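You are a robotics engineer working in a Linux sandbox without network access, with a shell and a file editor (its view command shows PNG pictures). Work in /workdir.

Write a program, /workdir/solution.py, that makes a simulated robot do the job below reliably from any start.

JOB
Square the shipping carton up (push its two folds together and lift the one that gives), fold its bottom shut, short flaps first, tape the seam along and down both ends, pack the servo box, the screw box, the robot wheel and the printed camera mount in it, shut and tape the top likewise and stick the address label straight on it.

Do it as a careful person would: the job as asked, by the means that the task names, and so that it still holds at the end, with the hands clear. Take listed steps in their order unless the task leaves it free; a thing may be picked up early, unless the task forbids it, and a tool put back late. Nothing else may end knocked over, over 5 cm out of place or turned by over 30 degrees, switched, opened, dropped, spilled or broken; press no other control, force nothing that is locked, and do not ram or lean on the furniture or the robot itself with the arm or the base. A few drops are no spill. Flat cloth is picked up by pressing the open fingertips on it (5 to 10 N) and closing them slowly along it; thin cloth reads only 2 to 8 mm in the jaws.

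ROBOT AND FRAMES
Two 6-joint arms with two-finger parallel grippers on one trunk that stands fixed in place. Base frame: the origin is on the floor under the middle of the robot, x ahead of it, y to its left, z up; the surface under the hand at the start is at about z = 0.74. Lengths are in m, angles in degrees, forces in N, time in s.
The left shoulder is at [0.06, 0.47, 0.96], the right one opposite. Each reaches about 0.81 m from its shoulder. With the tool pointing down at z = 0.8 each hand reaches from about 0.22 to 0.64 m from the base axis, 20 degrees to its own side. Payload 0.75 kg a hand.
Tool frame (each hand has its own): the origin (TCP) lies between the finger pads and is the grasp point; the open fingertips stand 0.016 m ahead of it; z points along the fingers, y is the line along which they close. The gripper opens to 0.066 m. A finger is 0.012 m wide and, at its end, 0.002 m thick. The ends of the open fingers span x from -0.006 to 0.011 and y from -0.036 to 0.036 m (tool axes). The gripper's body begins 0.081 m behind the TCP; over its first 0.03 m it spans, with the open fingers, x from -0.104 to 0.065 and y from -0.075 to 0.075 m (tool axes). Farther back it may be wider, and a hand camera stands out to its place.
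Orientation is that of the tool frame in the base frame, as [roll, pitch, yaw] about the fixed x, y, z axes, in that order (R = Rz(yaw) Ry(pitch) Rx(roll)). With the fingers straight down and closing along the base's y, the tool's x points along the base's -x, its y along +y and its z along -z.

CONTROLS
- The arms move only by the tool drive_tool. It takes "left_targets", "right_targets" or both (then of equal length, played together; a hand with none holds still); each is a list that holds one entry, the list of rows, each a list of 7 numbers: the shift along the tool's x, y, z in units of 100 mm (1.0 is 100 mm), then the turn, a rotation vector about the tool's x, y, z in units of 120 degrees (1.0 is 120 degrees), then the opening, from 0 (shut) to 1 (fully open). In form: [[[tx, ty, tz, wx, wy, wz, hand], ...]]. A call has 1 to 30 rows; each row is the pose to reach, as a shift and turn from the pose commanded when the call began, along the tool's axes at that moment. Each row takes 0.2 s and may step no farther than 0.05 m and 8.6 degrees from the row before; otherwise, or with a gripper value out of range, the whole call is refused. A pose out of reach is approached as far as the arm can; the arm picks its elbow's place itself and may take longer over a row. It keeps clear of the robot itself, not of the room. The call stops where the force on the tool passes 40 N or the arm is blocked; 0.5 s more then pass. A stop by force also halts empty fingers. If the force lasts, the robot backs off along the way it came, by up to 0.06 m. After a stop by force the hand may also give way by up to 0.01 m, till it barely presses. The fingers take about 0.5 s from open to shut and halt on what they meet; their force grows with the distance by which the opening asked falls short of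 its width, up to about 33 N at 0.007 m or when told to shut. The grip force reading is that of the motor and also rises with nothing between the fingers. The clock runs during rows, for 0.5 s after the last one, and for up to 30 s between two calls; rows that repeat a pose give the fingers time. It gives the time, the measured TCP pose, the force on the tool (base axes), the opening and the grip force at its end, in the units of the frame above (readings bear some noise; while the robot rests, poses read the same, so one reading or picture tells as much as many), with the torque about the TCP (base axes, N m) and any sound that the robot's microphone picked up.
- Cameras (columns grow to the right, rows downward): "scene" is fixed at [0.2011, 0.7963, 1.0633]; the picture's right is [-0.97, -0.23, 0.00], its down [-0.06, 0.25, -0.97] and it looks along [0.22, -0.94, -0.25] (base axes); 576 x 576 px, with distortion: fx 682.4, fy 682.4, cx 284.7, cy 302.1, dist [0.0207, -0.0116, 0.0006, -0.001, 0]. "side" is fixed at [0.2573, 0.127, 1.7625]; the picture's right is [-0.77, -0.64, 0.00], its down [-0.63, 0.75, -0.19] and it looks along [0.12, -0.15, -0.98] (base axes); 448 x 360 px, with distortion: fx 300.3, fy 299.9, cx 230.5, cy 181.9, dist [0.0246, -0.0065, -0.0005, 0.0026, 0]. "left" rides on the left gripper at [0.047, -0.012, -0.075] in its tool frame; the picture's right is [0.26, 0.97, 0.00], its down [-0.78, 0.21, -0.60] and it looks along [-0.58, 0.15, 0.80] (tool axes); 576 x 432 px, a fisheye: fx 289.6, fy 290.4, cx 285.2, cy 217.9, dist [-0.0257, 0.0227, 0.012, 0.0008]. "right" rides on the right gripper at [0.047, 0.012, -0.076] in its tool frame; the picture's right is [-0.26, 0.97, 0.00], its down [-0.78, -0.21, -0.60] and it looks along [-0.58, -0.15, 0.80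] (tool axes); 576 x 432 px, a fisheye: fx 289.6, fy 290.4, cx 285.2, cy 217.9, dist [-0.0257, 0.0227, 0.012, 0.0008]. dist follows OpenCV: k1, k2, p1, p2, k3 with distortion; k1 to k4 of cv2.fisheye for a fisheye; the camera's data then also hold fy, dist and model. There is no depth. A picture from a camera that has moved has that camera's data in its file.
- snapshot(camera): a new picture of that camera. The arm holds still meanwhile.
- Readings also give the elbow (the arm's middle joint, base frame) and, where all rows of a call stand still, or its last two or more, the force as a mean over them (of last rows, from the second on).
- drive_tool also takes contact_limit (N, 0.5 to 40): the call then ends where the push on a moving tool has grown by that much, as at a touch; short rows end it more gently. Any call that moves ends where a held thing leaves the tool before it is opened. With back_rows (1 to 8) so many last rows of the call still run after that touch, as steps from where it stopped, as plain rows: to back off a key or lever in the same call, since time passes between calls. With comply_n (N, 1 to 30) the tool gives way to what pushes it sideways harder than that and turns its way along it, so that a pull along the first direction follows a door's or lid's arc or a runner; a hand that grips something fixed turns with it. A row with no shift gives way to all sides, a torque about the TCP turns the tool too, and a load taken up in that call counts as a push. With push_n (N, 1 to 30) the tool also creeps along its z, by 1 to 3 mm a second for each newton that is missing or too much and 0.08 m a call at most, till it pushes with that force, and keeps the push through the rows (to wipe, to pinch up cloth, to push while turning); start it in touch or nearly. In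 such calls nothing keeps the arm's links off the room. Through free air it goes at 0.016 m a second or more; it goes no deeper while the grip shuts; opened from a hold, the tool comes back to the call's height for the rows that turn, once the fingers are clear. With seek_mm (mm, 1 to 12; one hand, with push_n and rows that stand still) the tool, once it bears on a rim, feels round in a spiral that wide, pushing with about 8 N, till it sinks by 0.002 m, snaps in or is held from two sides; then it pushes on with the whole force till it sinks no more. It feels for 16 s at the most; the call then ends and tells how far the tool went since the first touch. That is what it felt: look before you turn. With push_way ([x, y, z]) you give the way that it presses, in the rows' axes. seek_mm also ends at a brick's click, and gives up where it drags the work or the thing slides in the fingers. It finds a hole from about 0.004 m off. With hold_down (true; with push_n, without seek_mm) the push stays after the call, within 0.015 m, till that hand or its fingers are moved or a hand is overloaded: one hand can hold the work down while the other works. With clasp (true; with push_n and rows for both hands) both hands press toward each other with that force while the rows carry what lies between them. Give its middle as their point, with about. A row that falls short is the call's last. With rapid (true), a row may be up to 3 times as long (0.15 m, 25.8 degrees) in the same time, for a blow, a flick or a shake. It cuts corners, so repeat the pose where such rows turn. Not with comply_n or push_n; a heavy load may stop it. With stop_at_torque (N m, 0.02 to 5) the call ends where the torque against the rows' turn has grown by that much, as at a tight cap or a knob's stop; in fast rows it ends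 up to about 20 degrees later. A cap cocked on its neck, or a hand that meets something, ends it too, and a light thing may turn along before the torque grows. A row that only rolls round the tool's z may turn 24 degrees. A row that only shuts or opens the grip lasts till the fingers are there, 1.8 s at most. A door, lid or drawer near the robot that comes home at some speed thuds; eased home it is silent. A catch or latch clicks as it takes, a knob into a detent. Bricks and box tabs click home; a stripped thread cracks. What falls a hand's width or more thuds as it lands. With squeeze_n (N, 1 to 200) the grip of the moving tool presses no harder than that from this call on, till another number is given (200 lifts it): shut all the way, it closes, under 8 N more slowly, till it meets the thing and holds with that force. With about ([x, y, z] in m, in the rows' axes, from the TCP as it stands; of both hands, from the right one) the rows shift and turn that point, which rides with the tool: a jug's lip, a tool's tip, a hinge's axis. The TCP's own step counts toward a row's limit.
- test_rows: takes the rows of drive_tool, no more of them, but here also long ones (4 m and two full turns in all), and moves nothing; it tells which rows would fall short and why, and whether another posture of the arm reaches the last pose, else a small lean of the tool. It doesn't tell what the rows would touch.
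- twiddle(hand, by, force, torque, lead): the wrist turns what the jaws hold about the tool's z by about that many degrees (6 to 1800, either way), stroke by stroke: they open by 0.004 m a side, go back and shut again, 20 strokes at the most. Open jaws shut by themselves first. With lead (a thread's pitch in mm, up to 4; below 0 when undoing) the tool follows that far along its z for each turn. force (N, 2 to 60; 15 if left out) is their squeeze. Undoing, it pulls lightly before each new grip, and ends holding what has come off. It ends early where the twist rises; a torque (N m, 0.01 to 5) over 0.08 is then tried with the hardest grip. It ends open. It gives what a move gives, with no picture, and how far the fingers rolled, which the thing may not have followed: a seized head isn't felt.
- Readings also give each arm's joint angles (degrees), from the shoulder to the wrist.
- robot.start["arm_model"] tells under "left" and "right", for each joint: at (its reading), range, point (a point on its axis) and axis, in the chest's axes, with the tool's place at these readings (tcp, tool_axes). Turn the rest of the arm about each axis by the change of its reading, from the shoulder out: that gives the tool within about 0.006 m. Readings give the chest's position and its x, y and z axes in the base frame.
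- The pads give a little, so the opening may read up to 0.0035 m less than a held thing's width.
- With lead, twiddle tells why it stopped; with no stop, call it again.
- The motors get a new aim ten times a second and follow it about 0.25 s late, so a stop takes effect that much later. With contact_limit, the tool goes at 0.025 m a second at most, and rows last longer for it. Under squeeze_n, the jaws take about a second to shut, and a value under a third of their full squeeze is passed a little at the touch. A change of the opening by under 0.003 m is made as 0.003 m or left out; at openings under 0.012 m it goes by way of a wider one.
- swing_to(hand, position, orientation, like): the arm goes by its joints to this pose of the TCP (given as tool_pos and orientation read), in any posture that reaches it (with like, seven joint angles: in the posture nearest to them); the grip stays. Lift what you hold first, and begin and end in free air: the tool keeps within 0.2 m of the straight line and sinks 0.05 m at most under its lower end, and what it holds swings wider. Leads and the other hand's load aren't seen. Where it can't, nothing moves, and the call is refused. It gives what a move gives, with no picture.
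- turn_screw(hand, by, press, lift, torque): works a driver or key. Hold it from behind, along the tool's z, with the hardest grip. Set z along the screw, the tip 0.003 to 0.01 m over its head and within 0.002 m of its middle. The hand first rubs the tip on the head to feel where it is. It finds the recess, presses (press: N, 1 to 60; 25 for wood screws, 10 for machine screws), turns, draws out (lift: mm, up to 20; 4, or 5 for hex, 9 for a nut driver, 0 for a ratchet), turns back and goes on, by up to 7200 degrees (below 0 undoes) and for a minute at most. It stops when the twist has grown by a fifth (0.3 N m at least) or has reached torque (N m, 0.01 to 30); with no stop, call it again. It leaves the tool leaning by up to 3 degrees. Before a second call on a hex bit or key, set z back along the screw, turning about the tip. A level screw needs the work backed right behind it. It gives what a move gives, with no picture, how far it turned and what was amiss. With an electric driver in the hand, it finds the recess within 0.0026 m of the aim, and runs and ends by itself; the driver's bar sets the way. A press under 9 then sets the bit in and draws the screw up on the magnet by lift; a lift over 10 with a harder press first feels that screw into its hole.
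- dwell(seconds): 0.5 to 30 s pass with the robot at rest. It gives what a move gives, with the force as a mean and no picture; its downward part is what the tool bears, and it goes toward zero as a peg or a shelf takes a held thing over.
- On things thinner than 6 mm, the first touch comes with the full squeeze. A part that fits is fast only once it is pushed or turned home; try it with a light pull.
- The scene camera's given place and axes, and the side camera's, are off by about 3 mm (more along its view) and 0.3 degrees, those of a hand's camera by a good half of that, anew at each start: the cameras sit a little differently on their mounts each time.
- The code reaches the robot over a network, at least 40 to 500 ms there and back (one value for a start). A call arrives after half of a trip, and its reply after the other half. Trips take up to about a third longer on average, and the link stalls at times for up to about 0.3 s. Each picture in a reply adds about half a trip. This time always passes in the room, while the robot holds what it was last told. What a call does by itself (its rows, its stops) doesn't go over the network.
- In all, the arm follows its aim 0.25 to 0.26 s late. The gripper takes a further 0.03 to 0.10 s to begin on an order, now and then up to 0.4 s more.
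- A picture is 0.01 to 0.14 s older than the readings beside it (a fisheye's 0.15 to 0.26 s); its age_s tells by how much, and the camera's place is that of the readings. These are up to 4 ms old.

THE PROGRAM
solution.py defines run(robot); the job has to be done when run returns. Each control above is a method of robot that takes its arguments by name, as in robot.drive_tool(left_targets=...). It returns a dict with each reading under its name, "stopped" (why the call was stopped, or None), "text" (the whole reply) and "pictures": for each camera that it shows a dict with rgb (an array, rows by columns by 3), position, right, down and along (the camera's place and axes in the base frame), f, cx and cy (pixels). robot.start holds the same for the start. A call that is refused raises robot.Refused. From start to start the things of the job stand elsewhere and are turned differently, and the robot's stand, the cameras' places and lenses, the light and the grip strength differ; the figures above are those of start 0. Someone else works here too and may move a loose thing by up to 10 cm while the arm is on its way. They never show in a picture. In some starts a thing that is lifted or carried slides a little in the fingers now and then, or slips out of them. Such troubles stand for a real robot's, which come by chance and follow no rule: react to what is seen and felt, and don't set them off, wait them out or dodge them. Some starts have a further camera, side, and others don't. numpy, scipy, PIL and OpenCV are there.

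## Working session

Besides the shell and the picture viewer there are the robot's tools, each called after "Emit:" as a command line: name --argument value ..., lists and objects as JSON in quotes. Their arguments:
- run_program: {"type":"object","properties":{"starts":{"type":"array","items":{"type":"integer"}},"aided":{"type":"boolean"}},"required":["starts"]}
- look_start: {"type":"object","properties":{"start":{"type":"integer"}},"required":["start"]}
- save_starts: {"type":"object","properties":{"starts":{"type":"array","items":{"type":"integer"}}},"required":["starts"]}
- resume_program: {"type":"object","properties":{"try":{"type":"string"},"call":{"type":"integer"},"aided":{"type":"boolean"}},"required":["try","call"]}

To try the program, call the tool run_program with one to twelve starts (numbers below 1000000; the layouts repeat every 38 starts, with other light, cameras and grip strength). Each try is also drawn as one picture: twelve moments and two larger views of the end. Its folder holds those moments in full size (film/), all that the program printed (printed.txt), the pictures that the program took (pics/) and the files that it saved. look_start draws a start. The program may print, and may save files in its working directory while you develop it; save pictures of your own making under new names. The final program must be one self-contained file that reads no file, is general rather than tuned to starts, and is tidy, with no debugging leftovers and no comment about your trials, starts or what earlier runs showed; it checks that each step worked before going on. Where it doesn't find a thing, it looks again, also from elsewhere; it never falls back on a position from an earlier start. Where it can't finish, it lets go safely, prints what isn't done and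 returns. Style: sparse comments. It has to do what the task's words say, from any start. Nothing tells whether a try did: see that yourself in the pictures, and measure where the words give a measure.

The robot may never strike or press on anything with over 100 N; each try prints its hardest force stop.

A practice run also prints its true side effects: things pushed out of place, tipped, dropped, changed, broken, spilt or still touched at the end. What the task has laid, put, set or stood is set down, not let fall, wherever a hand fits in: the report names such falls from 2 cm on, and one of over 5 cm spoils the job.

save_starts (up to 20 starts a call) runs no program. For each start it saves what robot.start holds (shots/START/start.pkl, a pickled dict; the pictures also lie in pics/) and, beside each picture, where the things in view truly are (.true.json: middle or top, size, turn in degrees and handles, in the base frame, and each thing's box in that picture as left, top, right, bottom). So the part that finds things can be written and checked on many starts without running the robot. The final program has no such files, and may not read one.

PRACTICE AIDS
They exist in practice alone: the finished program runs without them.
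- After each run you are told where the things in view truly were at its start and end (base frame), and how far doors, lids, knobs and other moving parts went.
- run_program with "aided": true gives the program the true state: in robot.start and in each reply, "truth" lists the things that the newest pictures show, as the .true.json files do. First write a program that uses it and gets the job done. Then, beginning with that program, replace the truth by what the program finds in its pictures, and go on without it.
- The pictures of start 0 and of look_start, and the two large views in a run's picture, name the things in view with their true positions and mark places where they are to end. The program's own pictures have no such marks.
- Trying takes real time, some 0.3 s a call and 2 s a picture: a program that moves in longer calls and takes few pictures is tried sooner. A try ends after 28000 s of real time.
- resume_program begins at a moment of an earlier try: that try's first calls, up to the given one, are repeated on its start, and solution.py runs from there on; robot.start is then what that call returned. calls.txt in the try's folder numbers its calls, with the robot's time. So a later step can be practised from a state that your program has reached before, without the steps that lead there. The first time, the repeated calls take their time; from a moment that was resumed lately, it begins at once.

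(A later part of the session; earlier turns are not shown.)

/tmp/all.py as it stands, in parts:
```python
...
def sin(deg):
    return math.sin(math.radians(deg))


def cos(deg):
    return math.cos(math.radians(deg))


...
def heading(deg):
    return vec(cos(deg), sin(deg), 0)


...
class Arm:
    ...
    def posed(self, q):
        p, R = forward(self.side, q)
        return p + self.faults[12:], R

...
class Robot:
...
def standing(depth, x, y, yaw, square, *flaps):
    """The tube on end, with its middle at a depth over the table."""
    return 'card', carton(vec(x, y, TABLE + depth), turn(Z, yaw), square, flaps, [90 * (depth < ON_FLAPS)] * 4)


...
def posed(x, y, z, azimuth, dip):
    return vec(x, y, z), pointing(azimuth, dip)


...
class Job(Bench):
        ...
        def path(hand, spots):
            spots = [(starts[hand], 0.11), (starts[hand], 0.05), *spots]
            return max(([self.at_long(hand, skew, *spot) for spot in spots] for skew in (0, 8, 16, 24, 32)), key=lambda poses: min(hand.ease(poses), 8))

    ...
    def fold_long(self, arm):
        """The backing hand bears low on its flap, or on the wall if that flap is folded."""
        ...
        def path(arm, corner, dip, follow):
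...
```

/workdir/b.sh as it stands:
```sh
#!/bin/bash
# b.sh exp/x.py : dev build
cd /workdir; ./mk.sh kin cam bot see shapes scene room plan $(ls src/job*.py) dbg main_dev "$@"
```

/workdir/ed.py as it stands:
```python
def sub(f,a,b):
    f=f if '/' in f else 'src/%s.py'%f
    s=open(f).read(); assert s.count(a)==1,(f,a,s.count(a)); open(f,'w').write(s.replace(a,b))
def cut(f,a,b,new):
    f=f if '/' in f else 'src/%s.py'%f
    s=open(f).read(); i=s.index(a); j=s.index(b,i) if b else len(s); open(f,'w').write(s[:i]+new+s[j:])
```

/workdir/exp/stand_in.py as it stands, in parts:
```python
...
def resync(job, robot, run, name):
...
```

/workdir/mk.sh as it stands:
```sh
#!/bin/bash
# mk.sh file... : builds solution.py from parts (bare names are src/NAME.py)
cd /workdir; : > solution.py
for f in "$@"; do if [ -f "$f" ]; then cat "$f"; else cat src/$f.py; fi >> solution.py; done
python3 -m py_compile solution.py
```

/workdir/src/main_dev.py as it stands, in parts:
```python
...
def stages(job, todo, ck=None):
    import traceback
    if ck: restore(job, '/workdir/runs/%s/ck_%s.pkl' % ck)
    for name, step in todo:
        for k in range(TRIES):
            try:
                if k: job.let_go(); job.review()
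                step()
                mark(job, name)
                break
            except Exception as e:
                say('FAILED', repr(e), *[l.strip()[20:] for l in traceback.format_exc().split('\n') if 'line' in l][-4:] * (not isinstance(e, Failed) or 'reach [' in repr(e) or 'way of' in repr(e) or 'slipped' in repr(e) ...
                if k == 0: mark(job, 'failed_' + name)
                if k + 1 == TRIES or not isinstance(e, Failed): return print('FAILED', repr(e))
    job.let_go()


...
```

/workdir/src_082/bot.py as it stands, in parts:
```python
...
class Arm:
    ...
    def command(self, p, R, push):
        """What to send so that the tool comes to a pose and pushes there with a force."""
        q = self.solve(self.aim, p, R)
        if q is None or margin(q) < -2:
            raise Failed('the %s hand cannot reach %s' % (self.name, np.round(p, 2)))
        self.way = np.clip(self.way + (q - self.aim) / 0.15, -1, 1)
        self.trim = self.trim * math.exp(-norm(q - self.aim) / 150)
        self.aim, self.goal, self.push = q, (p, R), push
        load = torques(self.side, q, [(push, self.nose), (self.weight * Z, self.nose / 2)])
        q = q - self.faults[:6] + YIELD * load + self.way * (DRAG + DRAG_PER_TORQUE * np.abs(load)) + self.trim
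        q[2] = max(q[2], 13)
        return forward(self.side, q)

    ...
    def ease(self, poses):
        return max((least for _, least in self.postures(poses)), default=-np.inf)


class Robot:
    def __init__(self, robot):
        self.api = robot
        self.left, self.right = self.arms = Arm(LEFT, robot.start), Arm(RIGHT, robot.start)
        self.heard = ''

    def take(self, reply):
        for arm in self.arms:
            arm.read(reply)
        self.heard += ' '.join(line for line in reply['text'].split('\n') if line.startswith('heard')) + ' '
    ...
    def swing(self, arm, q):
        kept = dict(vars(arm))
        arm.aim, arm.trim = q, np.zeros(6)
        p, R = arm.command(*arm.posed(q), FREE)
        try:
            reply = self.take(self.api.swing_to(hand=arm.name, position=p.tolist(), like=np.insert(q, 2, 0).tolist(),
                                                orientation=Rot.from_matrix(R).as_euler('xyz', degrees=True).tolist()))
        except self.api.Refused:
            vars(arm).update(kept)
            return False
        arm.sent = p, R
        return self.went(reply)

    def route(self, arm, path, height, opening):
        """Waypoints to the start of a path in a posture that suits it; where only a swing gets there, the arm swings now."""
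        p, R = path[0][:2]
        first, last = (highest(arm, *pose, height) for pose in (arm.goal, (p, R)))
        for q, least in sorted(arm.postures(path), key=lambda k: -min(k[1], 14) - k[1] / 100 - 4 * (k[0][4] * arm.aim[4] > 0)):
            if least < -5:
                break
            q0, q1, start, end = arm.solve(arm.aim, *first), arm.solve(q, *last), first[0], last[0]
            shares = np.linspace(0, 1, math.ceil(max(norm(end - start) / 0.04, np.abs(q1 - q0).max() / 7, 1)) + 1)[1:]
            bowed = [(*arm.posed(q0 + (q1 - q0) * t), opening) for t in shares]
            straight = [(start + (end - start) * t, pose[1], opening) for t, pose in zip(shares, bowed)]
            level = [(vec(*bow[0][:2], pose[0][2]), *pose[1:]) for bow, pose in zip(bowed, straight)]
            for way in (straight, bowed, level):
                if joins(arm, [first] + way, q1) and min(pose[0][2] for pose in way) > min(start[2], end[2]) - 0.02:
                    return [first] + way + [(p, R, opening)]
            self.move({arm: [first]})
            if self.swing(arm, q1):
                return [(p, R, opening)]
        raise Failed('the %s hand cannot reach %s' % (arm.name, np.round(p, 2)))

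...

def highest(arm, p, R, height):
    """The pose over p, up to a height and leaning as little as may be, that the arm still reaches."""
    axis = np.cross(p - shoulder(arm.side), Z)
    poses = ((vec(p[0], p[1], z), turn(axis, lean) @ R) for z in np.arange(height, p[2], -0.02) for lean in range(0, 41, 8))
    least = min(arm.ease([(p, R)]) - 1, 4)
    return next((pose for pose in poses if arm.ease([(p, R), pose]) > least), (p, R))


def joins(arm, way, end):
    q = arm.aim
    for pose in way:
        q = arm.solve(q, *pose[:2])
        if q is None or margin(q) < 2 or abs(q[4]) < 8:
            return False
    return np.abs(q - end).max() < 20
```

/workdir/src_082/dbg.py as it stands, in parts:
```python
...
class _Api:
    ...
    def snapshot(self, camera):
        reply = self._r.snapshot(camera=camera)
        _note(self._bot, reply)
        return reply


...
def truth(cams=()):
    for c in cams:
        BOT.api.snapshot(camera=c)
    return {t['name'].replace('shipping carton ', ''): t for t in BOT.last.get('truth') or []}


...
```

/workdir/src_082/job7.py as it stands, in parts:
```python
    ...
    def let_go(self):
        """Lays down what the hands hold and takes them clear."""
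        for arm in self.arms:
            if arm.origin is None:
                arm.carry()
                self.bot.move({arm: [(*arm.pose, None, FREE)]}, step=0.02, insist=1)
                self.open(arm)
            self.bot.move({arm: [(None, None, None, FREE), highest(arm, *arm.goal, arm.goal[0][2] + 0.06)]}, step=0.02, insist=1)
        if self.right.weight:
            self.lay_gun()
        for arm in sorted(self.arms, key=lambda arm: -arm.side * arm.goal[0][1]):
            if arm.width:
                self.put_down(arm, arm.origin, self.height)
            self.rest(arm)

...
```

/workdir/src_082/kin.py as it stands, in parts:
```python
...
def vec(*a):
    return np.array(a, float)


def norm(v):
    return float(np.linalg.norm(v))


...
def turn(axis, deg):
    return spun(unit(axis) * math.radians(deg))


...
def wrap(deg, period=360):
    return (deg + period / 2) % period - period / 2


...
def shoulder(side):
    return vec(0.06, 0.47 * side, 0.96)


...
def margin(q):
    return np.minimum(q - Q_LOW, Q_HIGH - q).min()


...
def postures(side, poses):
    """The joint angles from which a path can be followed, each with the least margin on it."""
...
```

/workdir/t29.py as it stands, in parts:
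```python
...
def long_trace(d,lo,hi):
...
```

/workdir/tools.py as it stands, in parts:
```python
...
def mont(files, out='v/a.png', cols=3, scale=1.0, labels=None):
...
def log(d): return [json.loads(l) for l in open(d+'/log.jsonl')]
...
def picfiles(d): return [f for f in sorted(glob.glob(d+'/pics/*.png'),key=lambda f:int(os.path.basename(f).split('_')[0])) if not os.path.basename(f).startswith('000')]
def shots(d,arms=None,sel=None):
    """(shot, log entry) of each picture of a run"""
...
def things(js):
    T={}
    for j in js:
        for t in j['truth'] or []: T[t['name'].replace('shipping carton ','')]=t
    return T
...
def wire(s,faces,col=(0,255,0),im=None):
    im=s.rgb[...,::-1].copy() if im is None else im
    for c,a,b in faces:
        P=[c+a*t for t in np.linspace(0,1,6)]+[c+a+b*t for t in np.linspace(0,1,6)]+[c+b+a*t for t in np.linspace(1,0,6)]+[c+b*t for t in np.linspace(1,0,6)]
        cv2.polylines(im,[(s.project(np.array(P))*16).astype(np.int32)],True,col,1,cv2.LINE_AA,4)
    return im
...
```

```bash
cd /workdir; cat > /tmp/e.py <<'E'
import sys; sys.path.insert(0,'/workdir')
from ed import *
sub('bot','if q is None or margin(q) < -2:','if q is None or margin(q) < min(-2, margin(self.aim) - 1.5):')
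sub('bot','''        first, last = (highest(arm, *pose, height) for pose in (arm.goal, (p, R)))
''','''        first = arm.highest(arm.aim, height)
''')
sub('bot','''            q0, q1, start, end =''','''            last = arm.highest(q, height)
            q0, q1, start, end =''')
cut('bot','def highest(arm','def joins','')
sub('bot','''        return max((least for _, least in self.postures(poses)), default=-np.inf)
''','''        return max((least for _, least in self.postures(poses)), default=-np.inf)

    def highest(self, q, height):
        """The pose over that of a posture, up to a height and leaning as little as may be, that the arm reaches from it."""
        def ease(*poses):
            return min(self.postures([(p, R), *poses]), key=lambda found: norm(wrap(found[0] - q)), default=(q, -np.inf))[1]

        p, R = self.posed(q)
        axis, least = np.cross(p - shoulder(self.side), Z), min(ease() - 1, 4)
        poses = ((vec(p[0], p[1], z), turn(axis, lean) @ R) for z in np.arange(height, p[2], -0.02) for lean in range(0, 41, 8))
        return next((pose for pose in poses if ease(pose) > least), (p, R))
''')
sub('job7','highest(arm, *arm.goal, arm.goal[0][2] + 0.06)','arm.highest(arm.aim, arm.goal[0][2] + 0.06)')
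E
python3 /tmp/e.py; grep -n "highest" src/*.py | grep -v "^src/bot"; grep -n "Q_LOW" src/kin.py | head -2; sed -n '/^def inverse/,/^def margin/p' src/kin.py
```

```text
src/job7.py:110:            self.bot.move({arm: [(None, None, None, FREE), arm.highest(arm.aim, arm.goal[0][2] + 0.06)]}, step=0.02, insist=1)
94:Q_LOW, Q_HIGH = vec(-175, -104, 14, -175, -105, -175), vec(175, 70, 163, 175, 126, 175)
137:    return np.minimum(q - Q_LOW, Q_HIGH - q).min()
def inverse(side, p, R):
    """Both wrist postures for a pose, not checked against the limits."""
    M = MIRROR[side]
    R = M @ R @ M
    w = M @ (p - shoulder(side)) - R[:, 2] * HAND
    d = norm(w)
    if not 0.05 < d < UPPER + FORE - 1e-4:
        return []
    bend = math.acos((d * d - UPPER ** 2 - FORE ** 2) / (2 * UPPER * FORE))
    lean = math.atan2(norm(w[:2]), w[2]) - math.atan2(FORE * math.sin(bend), UPPER + FORE * math.cos(bend))
    q = [math.atan2(w[1], w[0]), lean - CRANK, bend + CRANK]
    W = (spun(Z * q[0]) @ spun(Y * (q[1] + q[2] - math.pi / 2))).T @ R @ FLANGE.T
    b = math.acos(np.clip(W[0, 0], -1, 1))
    a, c = math.atan2(W[1, 0], -W[2, 0]), math.atan2(W[0, 1], W[0, 2])
    return [wrap(np.degrees(q + [a, b, c])), wrap(np.degrees(q + [a + math.pi, -b, c + math.pi]))]


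def margin(q):
```

```bash
cd /workdir; python3 - <<'E'
from ed import *
sub('bot','''        kept = dict(vars(arm))
        arm.aim, arm.trim = q''','''        if margin(q) < -2:
            return False
        kept = dict(vars(arm))
        arm.aim, arm.trim = q''')
E
cat > exp/r3.py <<'E'


def run(robot):
    job = Job(robot)
    resync(job, robot, '084_start64', 'stood')
    job.box = vec(0.423, -0.148, -78, 86, 2, 89, -2, 96)
    old = Robot.move
    def new(self, ways, *a, **k):
        r = old(self, ways, *a, **k)
        if min(a.goal[0][2] for a in job.arms) < 1.0: truth(['scene', 'left', 'right'])
        return r
    Robot.move = new
    job.see_flap = lambda *a: None
    job.fold_long(job.right)
E
./b.sh exp/stand_in.py exp/r3.py; grep -n "^20[0-4] " runs/084_start64/calls.txt | cut -c1-100
```

```text
200:200 350.4 s drive_tool
201:201 353.8 s drive_tool
202:202 354.0 s snapshot
203:203 354.4 s snapshot
204:204 358.2 s drive_tool
```

Emit:
resume_program --try "084_start64" --call 202 --aided true

```text
start 64: the program ran to its end; ended at 399 s after 61 calls; force stops 0; side effects: none; picture: runs/085_start64/film.png
truly, at the start (base frame, m): shipping carton middle [0.515, -0.125, 0.742], turned -90.0 degrees; servo box middle [0.53, 0.048, 0.754], turned -53.0 degrees; shipping carton inside top [0.47, -0.125, 0.818], turned -90.0 degrees; screw box middle [0.545, 0.247, 0.756], turned -133.0 degrees; robot wheel middle [0.414, 0.253, 0.751], turned 141.0 degrees; printed camera mount middle [0.452, 0.038, 0.757], turned 105.0 degrees; address label middle [0.64, 0.1, 0.815], turned -90.0 degrees; shipping carton front bottom flap middle [0.426, -0.125, 0.742], turned to 0.0 degrees (shut 90.0, open 0.0); shipping carton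 left bottom flap middle [0.43, -0.095, 0.748], turned to 0.0 degrees (shut 90.0, open 0.0); shipping carton back bottom flap middle [0.426, -0.275, 0.751], turned to 0.0 degrees (shut 90.0, open 0.0); shipping carton right bottom flap middle [0.43, -0.305, 0.744], turned to -0.0 degrees (shut 90.0, open 0.0); shipping carton left wall middle [0.515, -0.095, 0.748], turned to 2.0 degrees (shut 90.0, open 0.0); shipping carton back wall middle [0.515, -0.275, 0.751], turned to 178.0 degrees (shut 90.0, open 0.0); shipping carton left top flap middle [0.6, -0.095, 0.748], turned to 0.0 degrees (shut 90.0, open 0.0); shipping carton front top flap middle [0.604, -0.125, 0.742], turned to 0.0 degrees (shut 90.0, open 0.0); shipping carton back top flap middle [0.604, -0.275, 0.751], turned to 0.0 degrees (shut 90.0, open 0.0)
truly, at the end (base frame, m): shipping carton middle [0.352, -0.164, 0.866], turned -89.0 degrees; servo box middle [0.493, 0.097, 0.754], turned 30.0 degrees; shipping carton inside top [0.429, -0.162, 0.911], turned -89.0 degrees; screw box middle [0.545, 0.247, 0.756], turned -133.0 degrees; robot wheel middle [0.414, 0.253, 0.751], turned 141.0 degrees; printed camera mount middle [0.495, 0.179, 0.757], turned -180.0 degrees; address label middle [0.64, 0.1, 0.815], turned -90.0 degrees; shipping carton front bottom flap middle [0.365, -0.164, 0.953], turned to 20.8 degrees (shut 90.0, open 0.0); shipping carton back bottom flap middle [0.475, -0.168, 0.94], turned to 52.9 degrees (shut 90.0, open 0.0); shipping carton left bottom flap middle [0.425, -0.097, 0.908], turned to 97.3 degrees (shut 90.0, open 0.0); shipping carton right bottom flap middle [0.432, -0.234, 0.913], turned to 90.5 degrees (shut 90.0, open 0.0); shipping carton back wall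 middle [0.506, -0.167, 0.866], turned to 92.6 degrees (shut 90.0, open 0.0); shipping carton left wall middle [0.426, -0.059, 0.866], turned to 87.4 degrees (shut 90.0, open 0.0); shipping carton right wall middle [0.431, -0.272, 0.866], turned to 87.4 degrees (shut 90.0, open 0.0); shipping carton front top flap middle [0.356, -0.164, 0.778], turned to 5.8 degrees (shut 90.0, open 0.0); shipping carton back top flap middle [0.505, -0.167, 0.778], turned to 1.6 degrees (shut 90.0, open 0.0)
truly, parts that move: shipping carton front bottom flap turns from 90 (shut) to 0 (open) degrees: 0 at the start, 0 to 42.1 on the way, 20.8 at the end; shipping carton left bottom flap turns from 90 (shut) to 0 (open) degrees: 0 at the start, -1.6 to 159.4 on the way, 97.3 at the end; shipping carton back bottom flap turns from 90 (shut) to 0 (open) degrees: 0 at the start, -8.8 to 90.3 on the way, 52.9 at the end; shipping carton right bottom flap turns from 90 (shut) to 0 (open) degrees: -0 at the start, -0 to 161.1 on the way, 90.5 at the end; shipping carton left wall turns from 90 (shut) to 0 (open) degrees: 2 at the start, 2 to 135 on the way, 87.4 at the end; shipping carton back wall turns from 90 (shut) to 0 (open) degrees: 178 at the start, 45 to 178 on the way, 92.6 at the end; shipping carton left top flap turns from 90 (shut) to 0 (open) degrees: 0 at the start, -0.8 to 0 on the way, -0.7 at the end; shipping carton front top flap turns from 90 (shut) to 0 (open) degrees: 0 at the start, -9.3 to 18 on the way, 5.8 at the end
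```

```bash
cd /workdir; python3 -c "
from t29 import *
d='runs/085_start64'
long_trace(d,0,999)
f=picfiles(d); print(len(f)); 
sel=[x for x in f if 'scene' in x][2:5]; sel2=[x for x in f if 'right' in x][2:5]
mont(sel+sel2,cols=3,scale=0.8)
print(sel)
"
```

```text
105 429,-149,866,-78,88 L 47,204,-169,18 sh 1,0,-3 R 219,227,31,-59 sh 0,0,0 
106 429,-149,866,-78,88 L 47,205,-169,18 sh 1,0,-4 R 218,227,30,-59 sh -1,-1,-1 
107 429,-149,866,-78,88 L -29,112,24,0 sh 3,1,2 R -15,121,-28,-17 sh 0,1,-7 
108 428,-149,866,-78,88 L -28,55,24,-1 sh 3,1,-1 R -17,58,-28,-16 sh -2,0,-3 
112 428,-149,866,-78,87 L -24,57,25,1 sh 0,2,-3 R -16,52,-26,-16 sh 0,2,2 bb=5
116 428,-149,866,-78,87 L -26,55,24,0 sh 1,0,0 R -16,52,-26,-16 sh -1,2,2 bb=5 fb=2
120 428,-149,866,-78,88 L -19,56,25,0 sh 3,2,-9 R -16,51,-26,-16 sh -1,2,3 bb=5 fb=8
124 427,-150,866,-78,88 L 5,49,25,1 sh -5,0,-15 R -17,51,-27,-16 sh -1,2,3 bb=5 fb=26 ft=2
128 412,-153,865,-78,88 L 15,41,26,0 sh -1,1,-7 R -8,56,-27,-16 sh -1,1,1 bb=8 fb=40 ft=8
132 406,-155,864,-78,87 L 15,40,25,-1 sh 6,3,-6 R 2,58,-26,-16 sh 6,-7,-2 bb=13 fb=42 ft=12
136 410,-159,863,-83,87 L 12,41,27,4 sh 7,4,-6 R 17,52,-27,-10 sh 7,-8,-1 bb=23 fb=38 ft=15
140 415,-162,863,-85,87 L 8,37,25,6 sh 8,3,-2 R 27,41,-28,-8 sh 4,-5,2 bb=35 fb=32 ft=16
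144 414,-162,863,-85,87 L 9,35,26,6 sh 7,3,0 R 27,37,-27,-9 sh 1,-5,-4 bb=37 fb=32 ft=18
148 417,-162,863,-85,87 L 6,33,24,6 sh 8,3,2 R 33,29,-26,-9 sh 1,-3,-6 bb=53 fb=31 ft=17
152 423,-165,866,-87,87 L 3,27,22,8 sh 5,2,5 R 39,8,-26,-7 sh -1,2,1 bb=87 fb=27 ft=10
156 425,-165,866,-87,87 L 2,26,21,8 sh 4,1,6 R 39,6,-26,-8 sh -3,2,-4 bb=90 bt=2 fb=27 ft=8
160 425,-165,866,-87,87 L 2,24,21,8 sh 4,1,7 R 38,6,-26,-8 sh -4,3,-3 bb=90 bt=3 fb=27 ft=8
161 429,-166,866,-89,87 L -16,40,23,11 sh -3,-2,13 R 7,106,-51,-6 sh -5,7,7 bb=53 fb=21 ft=6
165 429,-166,866,-89,87 L -16,100,25,11 sh -3,-1,13 R 6,107,-52,-6 sh -6,7,7 bb=53 bt=2 fb=21 ft=6
43
['runs/085_start64/pics/252_scene.png', 'runs/085_start64/pics/256_scene.png', 'runs/085_start64/pics/260_scene.png']
```

View /workdir/v/a.png

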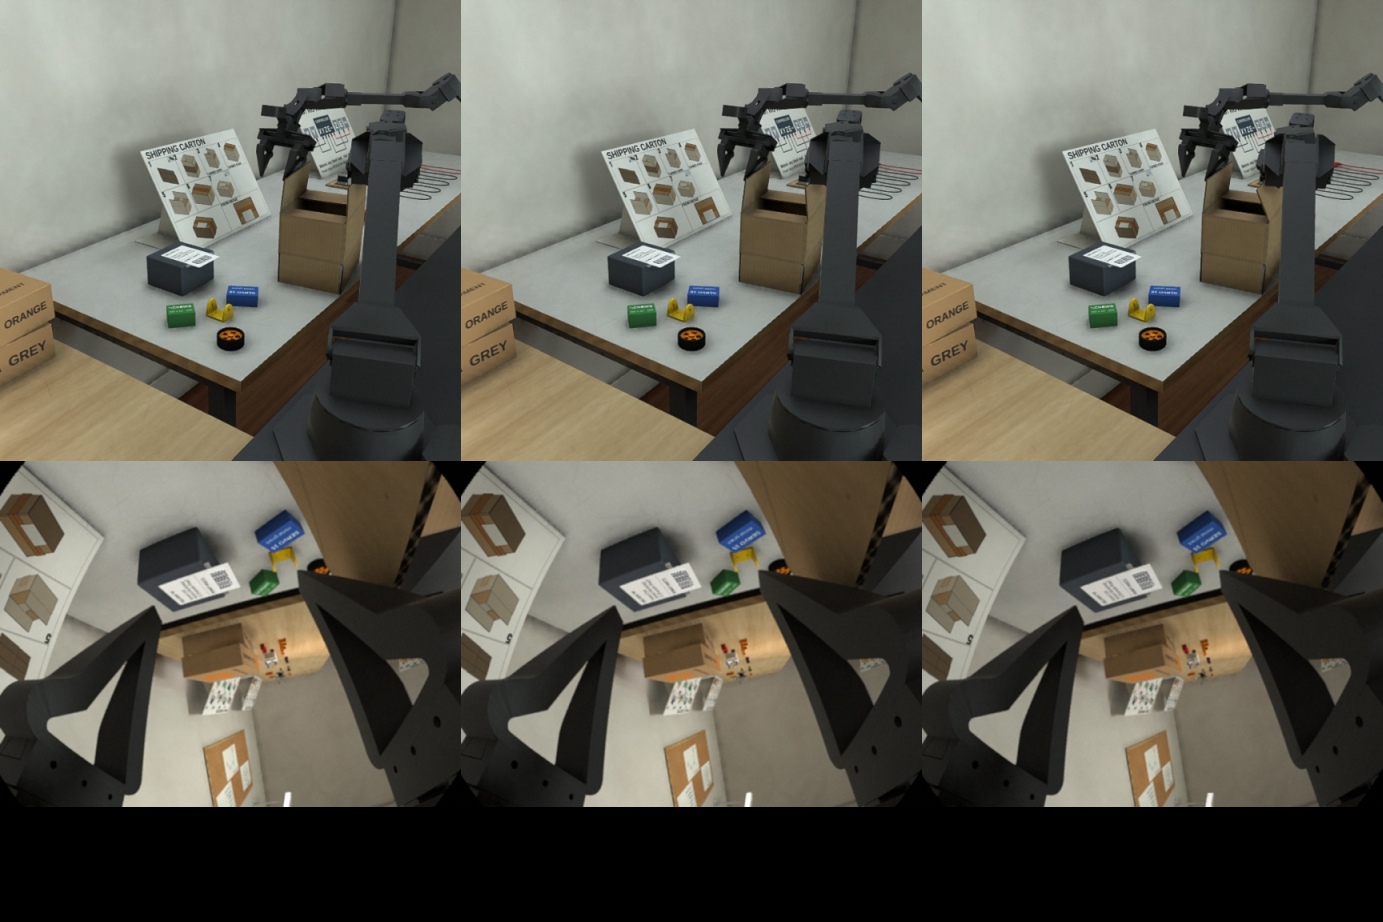

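```bash
cd /workdir; sed -n '/^def shots/,/^def pics/p;/^def wire/,/^def timeline/p' tools.py; grep -n "^def \|^class " src/shapes.py src/scene.py src/see.py; sed -n '/^def calibrate/,/^def find_item/p' src/scene.py
```

```text
def shots(d,arms=None,sel=None):
    """(shot, log entry) of each picture of a run"""
    L=[j for j in log(d) if j['pic']]; F=picfiles(d); F=F[len(F)-len(L):]; out=[]; white={}
    for k,(f,j) in enumerate(zip(F,L)):
        if sel is not None and k not in sel and k-len(L) not in sel: continue
        n=j['pic'][0]; a=None
        if n in ('left','right'):
            a=arms[n] if arms else fakearm(LEFT if n=='left' else RIGHT,faults=j[n]['faults']); a.angles=np.array(j[n]['angles'])
        s=Shot(loadpic(f),j.get('white',{}).get(n) and np.array(j['white'][n]),a); s.file=f; out.append((s,j))
    return out
def things(js):
    T={}
    for j in js:
        for t in j['truth'] or []: T[t['name'].replace('shipping carton ','')]=t
    return T
def pics(d,cams=('',),out='v/a.png',cols=4,scale=0.7,sel=None,crop=None):
def wire(s,faces,col=(0,255,0),im=None):
    im=s.rgb[...,::-1].copy() if im is None else im
    for c,a,b in faces:
        P=[c+a*t for t in np.linspace(0,1,6)]+[c+a+b*t for t in np.linspace(0,1,6)]+[c+b+a*t for t in np.linspace(1,0,6)]+[c+b*t for t in np.linspace(1,0,6)]
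        cv2.polylines(im,[(s.project(np.array(P))*16).astype(np.int32)],True,col,1,cv2.LINE_AA,4)
    return im
def timeline(d,lo,hi,names=('shipping carton',),side='right'):
src/shapes.py:15:def carton(origin, axes, square=90.0, near=(0, 0, 0, 0), far=(0, 0, 0, 0)):
src/shapes.py:35:def lying(x, y, yaw, square=2.0, far=0):
src/shapes.py:42:def standing(depth, x, y, yaw, square, *flaps):
src/shapes.py:47:def item(name, x, y, yaw):
src/shapes.py:57:def label(x, y, yaw, z=LABEL_Z):
src/shapes.py:62:def held_label(x, y, yaw, z):
src/shapes.py:72:def gun_frame(x, y, yaw, roll=0):
src/shapes.py:78:def handle(*place):
src/shapes.py:83:def reel(*place):
src/scene.py:9:def around(place, reach=0.13):
src/scene.py:13:def spot_flat(shots):
src/scene.py:18:def spot_item(shots, name, area=BENCH):
src/scene.py:25:def calibrate(arms, shots):
src/scene.py:44:def find_flat(shots):
src/scene.py:49:def best_fit(shots, model, guesses, sigma, good=0.8):
src/scene.py:62:def fit_box(shots, depth, guesses):
src/scene.py:72:def find_item(shots, name, area=BENCH):
src/scene.py:81:def find_label(shots, area=((0.35, 0.75), (-0.3, 0.4))):
src/scene.py:89:def find_gun(shots, area=((0.3, 0.68), (-0.78, -0.2))):
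src/scene.py:96:def find_fallen(shots):
src/scene.py:108:def find_rims(shots):
src/scene.py:118:def least_tape(shots, top, way, across):
src/see.py:5:def block(centre, axes, size):
src/see.py:12:def hits(eye, rays, faces):
src/see.py:23:class Edges:
src/see.py:84:class Fit:
src/see.py:111:class Sketch:
src/see.py:137:def swung(shots, model, x):
src/see.py:149:def overlay(shots, model, x, steps):
src/see.py:170:def spot(shots, colour, z, patches, area, yaws, pitch=0.003):
src/see.py:192:def ringed(length, width, ring):
def calibrate(arms, shots):
    """Finds each arm's joint and camera offsets as those with which all its pictures agree about the flat carton and two boxes."""
    def things(x, which, count):
        for arm, faults in zip(which, x[3 * count:].reshape(len(which), -1)):
            for shot in shots[arm]:
                shot.place(faults)
        return [lying(*x[:3])] + [item(name, *x[3 + 3 * i:6 + 3 * i]) for i, name in enumerate(boxes[:count - 1])]

    left, right = arms
    boxes, rough = list(ITEMS)[:2], (36, 28, 22, 16, 12, 8, 5)
    first = Fit(shots[right], lambda x: things(x, [right], 1), np.r_[spot_flat(shots[right]), 0 * FAULTS], np.r_[PLACE * 2, FAULTS], rough)
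    places = np.concatenate([first.x[:3]] + [spot_item(shots[left], name)[0] for name in boxes])
    second = Fit(shots[left], lambda x: things(x, [left], 3), np.r_[places, 0 * FAULTS], np.r_[PLACE / 2, PLACE * 2, PLACE * 2, FAULTS], rough)
    both = Fit(shots[left] + shots[right], lambda x: things(x, arms, 3), np.r_[second.x, first.x[3:]],
               np.r_[np.tile(PLACE * 2, 3), FAULTS, FAULTS], (16, 10, 6, 4, 3), np.r_[second.x[:9], 0 * FAULTS, 0 * FAULTS])
    things(both.x, arms, 3)
    return both.x[9:].reshape(2, -1) if both.share > 0.65 else None


def find_flat(shots):
    fit = Fit(shots, lambda x: [lying(*x)], spot_flat(shots), PLACE)
    return fit.x if fit.share > 0.6 else None


def best_fit(shots, model, guesses, sigma, good=0.8):
    """The best of the fits from some first guesses, then from where these lead by colour; ends early at a good one."""
    best = None
    for k, guess in enumerate(list(guesses) * 2):
        if k >= len(guesses):
            guess = overlay(shots, lambda x: model(*x), guess, 1.5 * sigma[:4])
        fit = Fit(shots, lambda x: [model(*x)], guess, sigma, (30, 20, 14, 9, 6, 4, 3)[2 * (k >= len(guesses)):])
        best = fit if best is None or fit.share > best.share else best
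        if best.share > good:
            break
    return best


def fit_box(shots, depth, guesses):
    model, sigma = functools.partial(standing, depth), np.r_[PLACE, 5, [20] * 4]
    fit = best_fit(shots, model, guesses, sigma)
    other = swung(shots, model, fit.x)
    wrong = np.abs(other - fit.x) > 25
    if wrong[4::2].any() or wrong.any() and max(fit.x[4::2]) < 30:
        return Fit(shots, lambda x: [model(*x)], np.where(wrong, other, fit.x), sigma, (9, 6, 4, 3))
    return fit


def find_item(shots, name, area=BENCH):
```

```bash
cd /workdir; python3 -c "
from tools import *
d='runs/085_start64'
S=[(s,j) for s,j in shots(d) if j['pic'][0] in('left','right')]
ims=[]
for s,j in S[0:2]+S[6:8]+S[8:10]:
    T=things([k for k in log(d) if abs(k['n']-j['n'])<=3]); c=T['shipping carton']; sq=T['left wall']['now']; u=heading(c['yaw']); w=heading(c['yaw']+90)
    mid=np.array(c['centre'])+0.0769*(sin(sq)*w+cos(sq)*u)
    f=standing(0.126,mid[0],mid[1],c['yaw'],sq,T['front bottom flap']['now'],90,T['back bottom flap']['now'],97)
    f=f[0] if isinstance(f,tuple) else f
    im=wire(s,[x[:3] for x in f]); ims.append(im)
mont(ims[0::2]+ims[1::2],cols=3,scale=0.85)
print(np.round(S[0][1]['left']['faults'],4)); print(np.round(S[0][1]['right']['faults'],4)); print(S[0][1]['left']['angles'])
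"; head -4 runs/084_start64/say.txt | cut -c1-200
```

```text
22 #14 MARK survey
44 #25 pick l camer True (270, 102) 444,40,285 452,37,798
56 #31 shift l camer True (270, 102) 490,180,0 495,179,757
69 #41 pick l servo True (180, 66) 525,48,127 529,50,792Traceback (most recent call last):
  File "<string>", line 11, in <module>
    im=wire(s,[x[:3] for x in f]); ims.append(im)
  File "/workdir/tools.py", line 84, in wire
    for c,a,b in faces:
        ^^^^^
ValueError: not enough values to unpack (expected 3, got 1)
```

View /workdir/v/a.png

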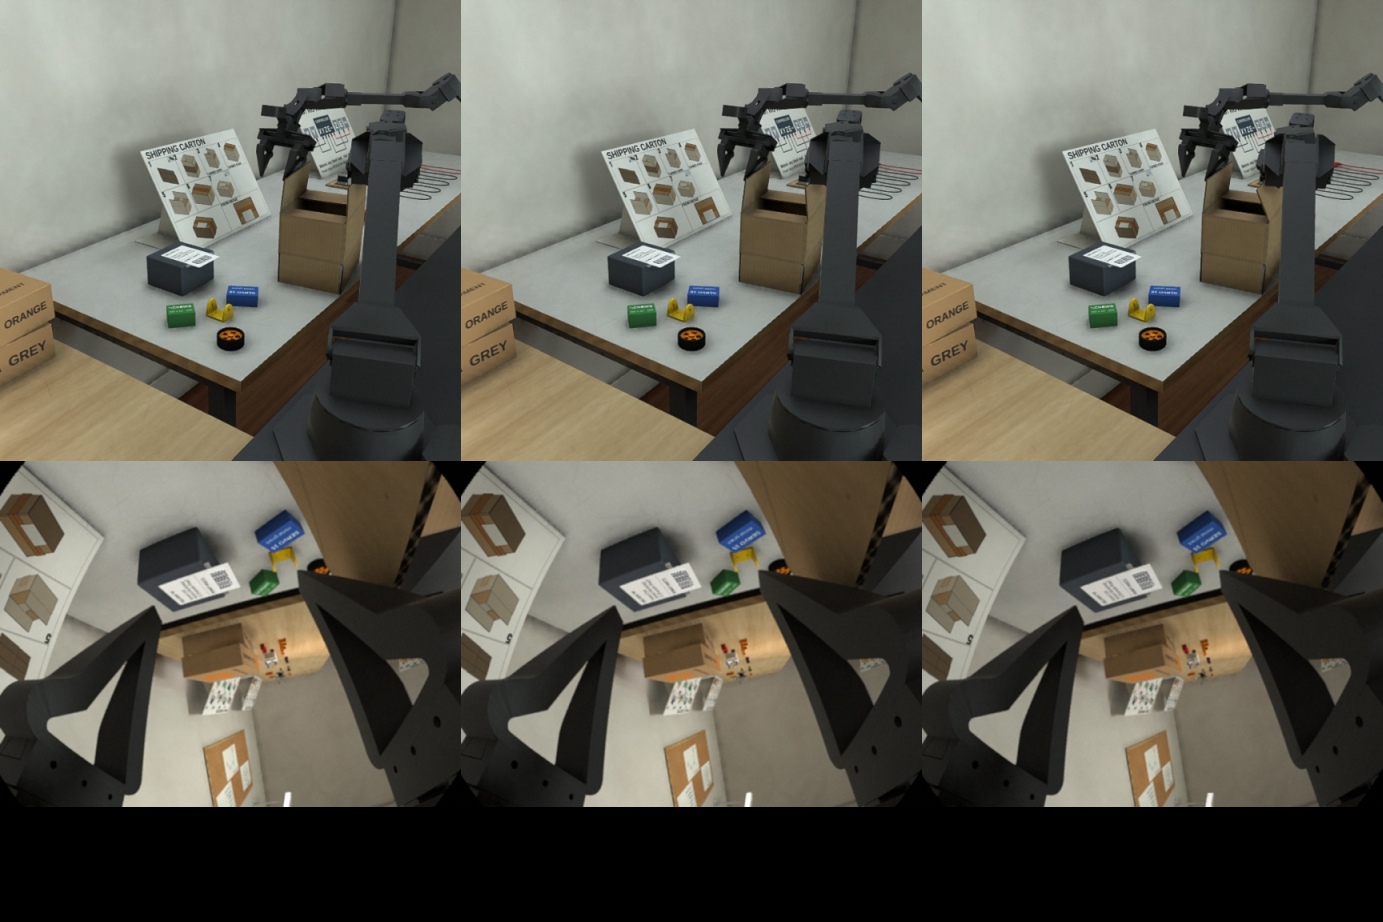

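```bash
cd /workdir; sed -n 15,46p src/shapes.py; python3 -c "
from tools import *
d='runs/085_start64'
S=[(s,j) for s,j in shots(d) if j['pic'][0] in('left','right')]
ims=[]
for s,j in S[0:2]+S[6:8]+S[8:10]:
    T=things([k for k in log(d) if abs(k['n']-j['n'])<=3]); c=T['shipping carton']; sq=T['left wall']['now']; u=heading(c['yaw']); w=heading(c['yaw']+90)
    mid=np.array(c['centre'])+0.0769*(sin(sq)*w+cos(sq)*u)
    f=standing(0.126,mid[0],mid[1],c['yaw'],sq,T['front bottom flap']['now'],90,T['back bottom flap']['now'],97)
    f=[x for x in f if not isinstance(x,str)]; f=f[0]
    im=wire(s,np.array(f).reshape(-1,3,3) if np.ndim(f)==3 else f); ims.append(im)
mont(ims[0::2]+ims[1::2],cols=3,scale=0.8)
print(np.round(S[0][1]['left']['faults'],4)); print(np.round(S[0][1]['right']['faults'],4)); print(S[0][1]['left']['angles'])
"
```

```text
def carton(origin, axes, square=90.0, near=(0, 0, 0, 0), far=(0, 0, 0, 0)):
    """Walls, then the flaps at +z (near) and at -z (far), each in the order -y, +x, +y, -x; z runs through the tube."""
    slope = heading(square)
    corner = -(LONG * X + WIDE * slope) / 2
    walls, flaps = [], {1: [], -1: []}
    for i, (way, length) in enumerate(((X, LONG), (slope, WIDE), (-X, LONG), (-slope, WIDE))):
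        out = vec(way[1], -way[0], 0)
        high = TALL / 2 - 0.004 * (i % 2)
        lap = CARD * sin(square)
        walls.append([corner + CARD * out - lap * way - high * Z, (length + 2 * lap) * way, 2 * high * Z])
        for end, angles in ((1, near), (-1, far)):
            c, s = cos(angles[i]), sin(angles[i])
            flaps[end].append([corner + CARD * 0.75 * (out * c + end * Z * s) + 0.002 * way + end * high * Z,
                               (length - 0.004) * way, FLAP * (end * Z * c - out * s)])
        corner = corner + length * way
    faces = np.array(walls + flaps[1] + flaps[-1]) @ axes.T
    faces[:, 0] += origin
    return faces


def lying(x, y, yaw, square=2.0, far=0):
    """The tube on its front wall, whose middle is at x, y."""
    u = heading(yaw)
    centre = vec(x, y, TABLE + CARD) + WIDE / 2 * (u * cos(square) + Z * sin(square))
    return 'card', carton(centre, np.column_stack([u, Z, np.cross(u, Z)]), square, far=[far] * 4)


def standing(depth, x, y, yaw, square, *flaps):
    """The tube on end, with its middle at a depth over the table."""
    return 'card', carton(vec(x, y, TABLE + depth), turn(Z, yaw), square, flaps, [90 * (depth < ON_FLAPS)] * 4)


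[-0.0383  0.136   0.1401  0.1073  1.5252 -4.2322  0.001   0.0001 -0.0021 -0.0012  0.0019  0.0002 -0.0006  0.0013  0.005 ]
[-0.6702 -0.0781 -0.0218  3.3822  1.3669 -2.3588 -0.0002 -0.0001  0.0001 -0.0009 -0.0021 -0.0001  0.0007 -0.0013  0.    ]
[68.63136496948421, 47.48793525812239, 41.986632961178415, 9.70195333251167, 44.49316436066858, -9.693108606439926]
```

```bash
cd /workdir; python3 -c "
from tools import *
d='runs/085_start64'
S=[(s,j) for s,j in shots(d) if j['pic'][0] in('left','right')]
ims=[]
for s,j in S[0:2]+S[6:8]+S[8:10]:
    T=things([k for k in log(d) if abs(k['n']-j['n'])<=3]); c=T['shipping carton']; sq=T['left wall']['now']; u=heading(c['yaw']); w=heading(c['yaw']+90)
    mid=np.array(c['centre'])+0.0769*(sin(sq)*w+cos(sq)*u)
    f=standing(0.126,mid[0],mid[1],c['yaw'],sq,T['front bottom flap']['now'],90,T['back bottom flap']['now'],97)[1]
    im=wire(s,f); ims.append(im)
mont(ims[0::2],cols=3,scale=0.8)
"
```

```text
(no output)
```

View /workdir/v/a.png

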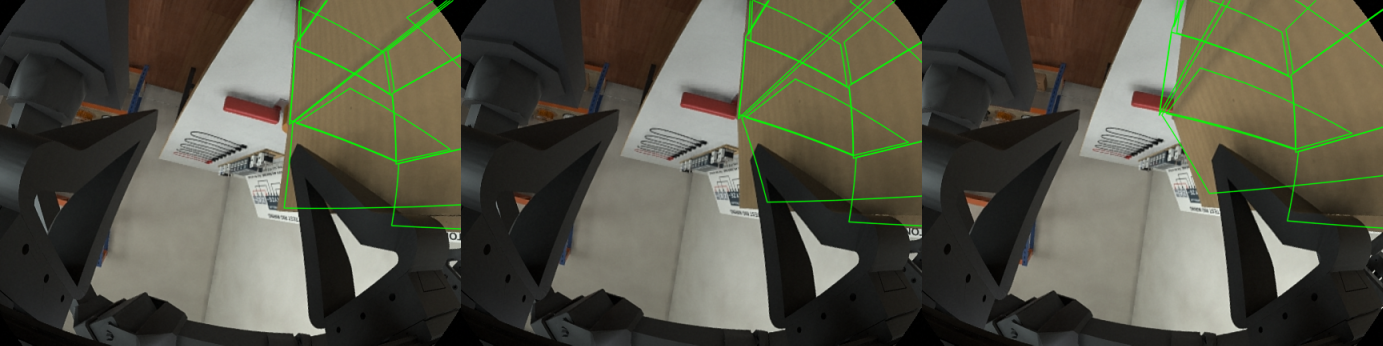

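```bash
cd /workdir; sed -n 214,222p runs/084_start64/calls.txt; cat > solution.py <<'E'
def run(robot):
    for c in ('scene','left','right','side'):
        try: robot.snapshot(camera=c)
        except Exception as e: print(e)
    print(robot.start['text'][:900])
E
```

```text
214 368.6 s drive_tool
215 369.6 s drive_tool
216 370.5 s drive_tool
217 371.5 s drive_tool
218 378.2 s dwell
219 381.0 s drive_tool
220 382.2 s drive_tool
221 385.4 s drive_tool
222 385.7 s snapshot
```

Emit:
resume_program --try "084_start64" --call 218

```text
start 64: the program ran to its end; ended at 380 s after 4 calls; force stops 0; side effects: order back bottom is still touched; order front bottom is still touched; picture: runs/086_start64/film.png
truly, at the start (base frame, m): shipping carton middle [0.515, -0.125, 0.742], turned -90.0 degrees; servo box middle [0.53, 0.048, 0.754], turned -53.0 degrees; shipping carton inside top [0.47, -0.125, 0.818], turned -90.0 degrees; screw box middle [0.545, 0.247, 0.756], turned -133.0 degrees; robot wheel middle [0.414, 0.253, 0.751], turned 141.0 degrees; printed camera mount middle [0.452, 0.038, 0.757], turned 105.0 degrees; address label middle [0.64, 0.1, 0.815], turned -90.0 degrees; shipping carton front bottom flap middle [0.426, -0.125, 0.742], turned to 0.0 degrees (shut 90.0, open 0.0); shipping carton left bottom flap middle [0.43, -0.095, 0.748], turned to 0.0 degrees (shut 90.0, open 0.0); shipping carton back bottom flap middle [0.426, -0.275, 0.751], turned to 0.0 degrees (shut 90.0, open 0.0); shipping carton right bottom flap middle [0.43, -0.305, 0.744], turned to -0.0 degrees (shut 90.0, open 0.0); shipping carton left wall middle [0.515, -0.095, 0.748], turned to 2.0 degrees (shut 90.0, open 0.0); shipping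 carton back wall middle [0.515, -0.275, 0.751], turned to 178.0 degrees (shut 90.0, open 0.0); shipping carton left top flap middle [0.6, -0.095, 0.748], turned to 0.0 degrees (shut 90.0, open 0.0); shipping carton front top flap middle [0.604, -0.125, 0.742], turned to 0.0 degrees (shut 90.0, open 0.0); shipping carton back top flap middle [0.604, -0.275, 0.751], turned to 0.0 degrees (shut 90.0, open 0.0)
truly, at the end (base frame, m): shipping carton middle [0.331, -0.165, 0.865], turned -80.0 degrees; servo box middle [0.493, 0.097, 0.754], turned 30.0 degrees; shipping carton inside top [0.406, -0.152, 0.91], turned -80.0 degrees; screw box middle [0.545, 0.247, 0.756], turned -133.0 degrees; robot wheel middle [0.414, 0.253, 0.751], turned 141.0 degrees; printed camera mount middle [0.495, 0.179, 0.757], turned -180.0 degrees; address label middle [0.64, 0.1, 0.815], turned -90.0 degrees; shipping carton front bottom flap middle [0.351, -0.161, 0.947], turned to 35.5 degrees (shut 90.0, open 0.0); shipping carton back bottom flap middle [0.456, -0.15, 0.944], turned to 43.8 degrees (shut 90.0, open 0.0); shipping carton back wall middle [0.483, -0.146, 0.866], turned to 92.6 degrees (shut 90.0, open 0.0); shipping carton right bottom flap middle [0.419, -0.223, 0.912], turned to 90.5 degrees (shut 90.0, open 0.0); shipping carton left bottom flap middle [0.393, -0.088, 0.907], turned to 97.3 degrees (shut 90.0, open 0.0); shipping carton right wall middle [0.425, -0.261, 0.866], turned to 87.4 degrees (shut 90.0, open 0.0); shipping carton back top flap middle [0.484, -0.145, 0.778], turned to 0.3 degrees (shut 90.0, open 0.0); shipping carton left wall middle [0.389, -0.05, 0.866], turned to 87.4 degrees (shut 90.0, open 0.0); shipping carton front top flap middle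 [0.34, -0.163, 0.777], turned to 13.2 degrees (shut 90.0, open 0.0)
truly, parts that move: shipping carton front bottom flap turns from 90 (shut) to 0 (open) degrees: 0 at the start, 0 to 36.3 on the way, 35.5 at the end; shipping carton left bottom flap turns from 90 (shut) to 0 (open) degrees: 0 at the start, 0 to 97.4 on the way, 97.3 at the end; shipping carton back bottom flap turns from 90 (shut) to 0 (open) degrees: 0 at the start, -0.2 to 43.8 on the way, 43.8 at the end; shipping carton right bottom flap turns from 90 (shut) to 0 (open) degrees: -0 at the start, -0 to 90.5 on the way, 90.5 at the end; shipping carton left wall turns from 90 (shut) to 0 (open) degrees: 2 at the start, 2 to 87.6 on the way, 87.4 at the end; shipping carton back wall turns from 90 (shut) to 0 (open) degrees: 178 at the start, 92.4 to 178 on the way, 92.6 at the end; shipping carton left top flap turns from 90 (shut) to 0 (open) degrees: 0 at the start, -0.7 to 0 on the way, -0.7 at the end; shipping carton front top flap turns from 90 (shut) to 0 (open) degrees: 0 at the start, 0 to 13.6 on the way, 13.2 at the end
time_s: 378.2
left_tool_pos: [0.3174, -0.1937, 0.9696]
left_orientation: [-177.9, 47.7, 105.5]
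left_ft_force: [-1.8, -0.4, 8.8]
left_mean force: [-1.44, -0.82, 8.49]
left_ft_torque: [0.33, -0.28, -0.14]
left_finger_gap: 0.0658
left_gripper_force: 0.1
left_joint angles: [66.6, 49.3, 0.0, 42.0, 11.8, 42.2, -14.2]
left_elbow: [0.1659, 0.2259, 1.1101]
right_tool_pos: [0.5048, -0.1513, 0.9399]
right_orientation: [-177.6, 34.3, -95.4]
right_ft_force: [6.4, 1.5, 24.6]
right_mean force: [7.02, 2.65, 23.88]
right_ft_torque: [0.04, 0.99, 0.08]
right_finger_gap: 0.0652
right_gripper_force: 0.1
right_joint angles: [26.0, 27.0, 0.0, 81.5, 34.0, 55.0, -73.7]
right_elbow: [0.23, -0.3871, 1.2001]
chest position: [-0.0005, 0.0002, 0.9601]
chest axes: [[1.0, 0.0, 0.0004], [0.0, 1.0, -0.0002], [-0.0004, 0.0002, 1.0]]
```

```bash
cd /workdir; python3 -c "
from tools import *
f=picfiles('runs/086_start64'); print(f)
ims=[cv2.imread(x) for x in f]
ims[0]=cv2.resize(ims[0][100:380,290:570],None,fx=1.6,fy=1.6)
if len(ims)>3: ims[3]=cv2.resize(ims[3],None,fx=1.2,fy=1.2)
mont(ims,cols=2,scale=0.9)"
```

```text
['runs/086_start64/pics/259_scene.png', 'runs/086_start64/pics/260_left.png', 'runs/086_start64/pics/261_right.png', 'runs/086_start64/pics/262_side.png']
```

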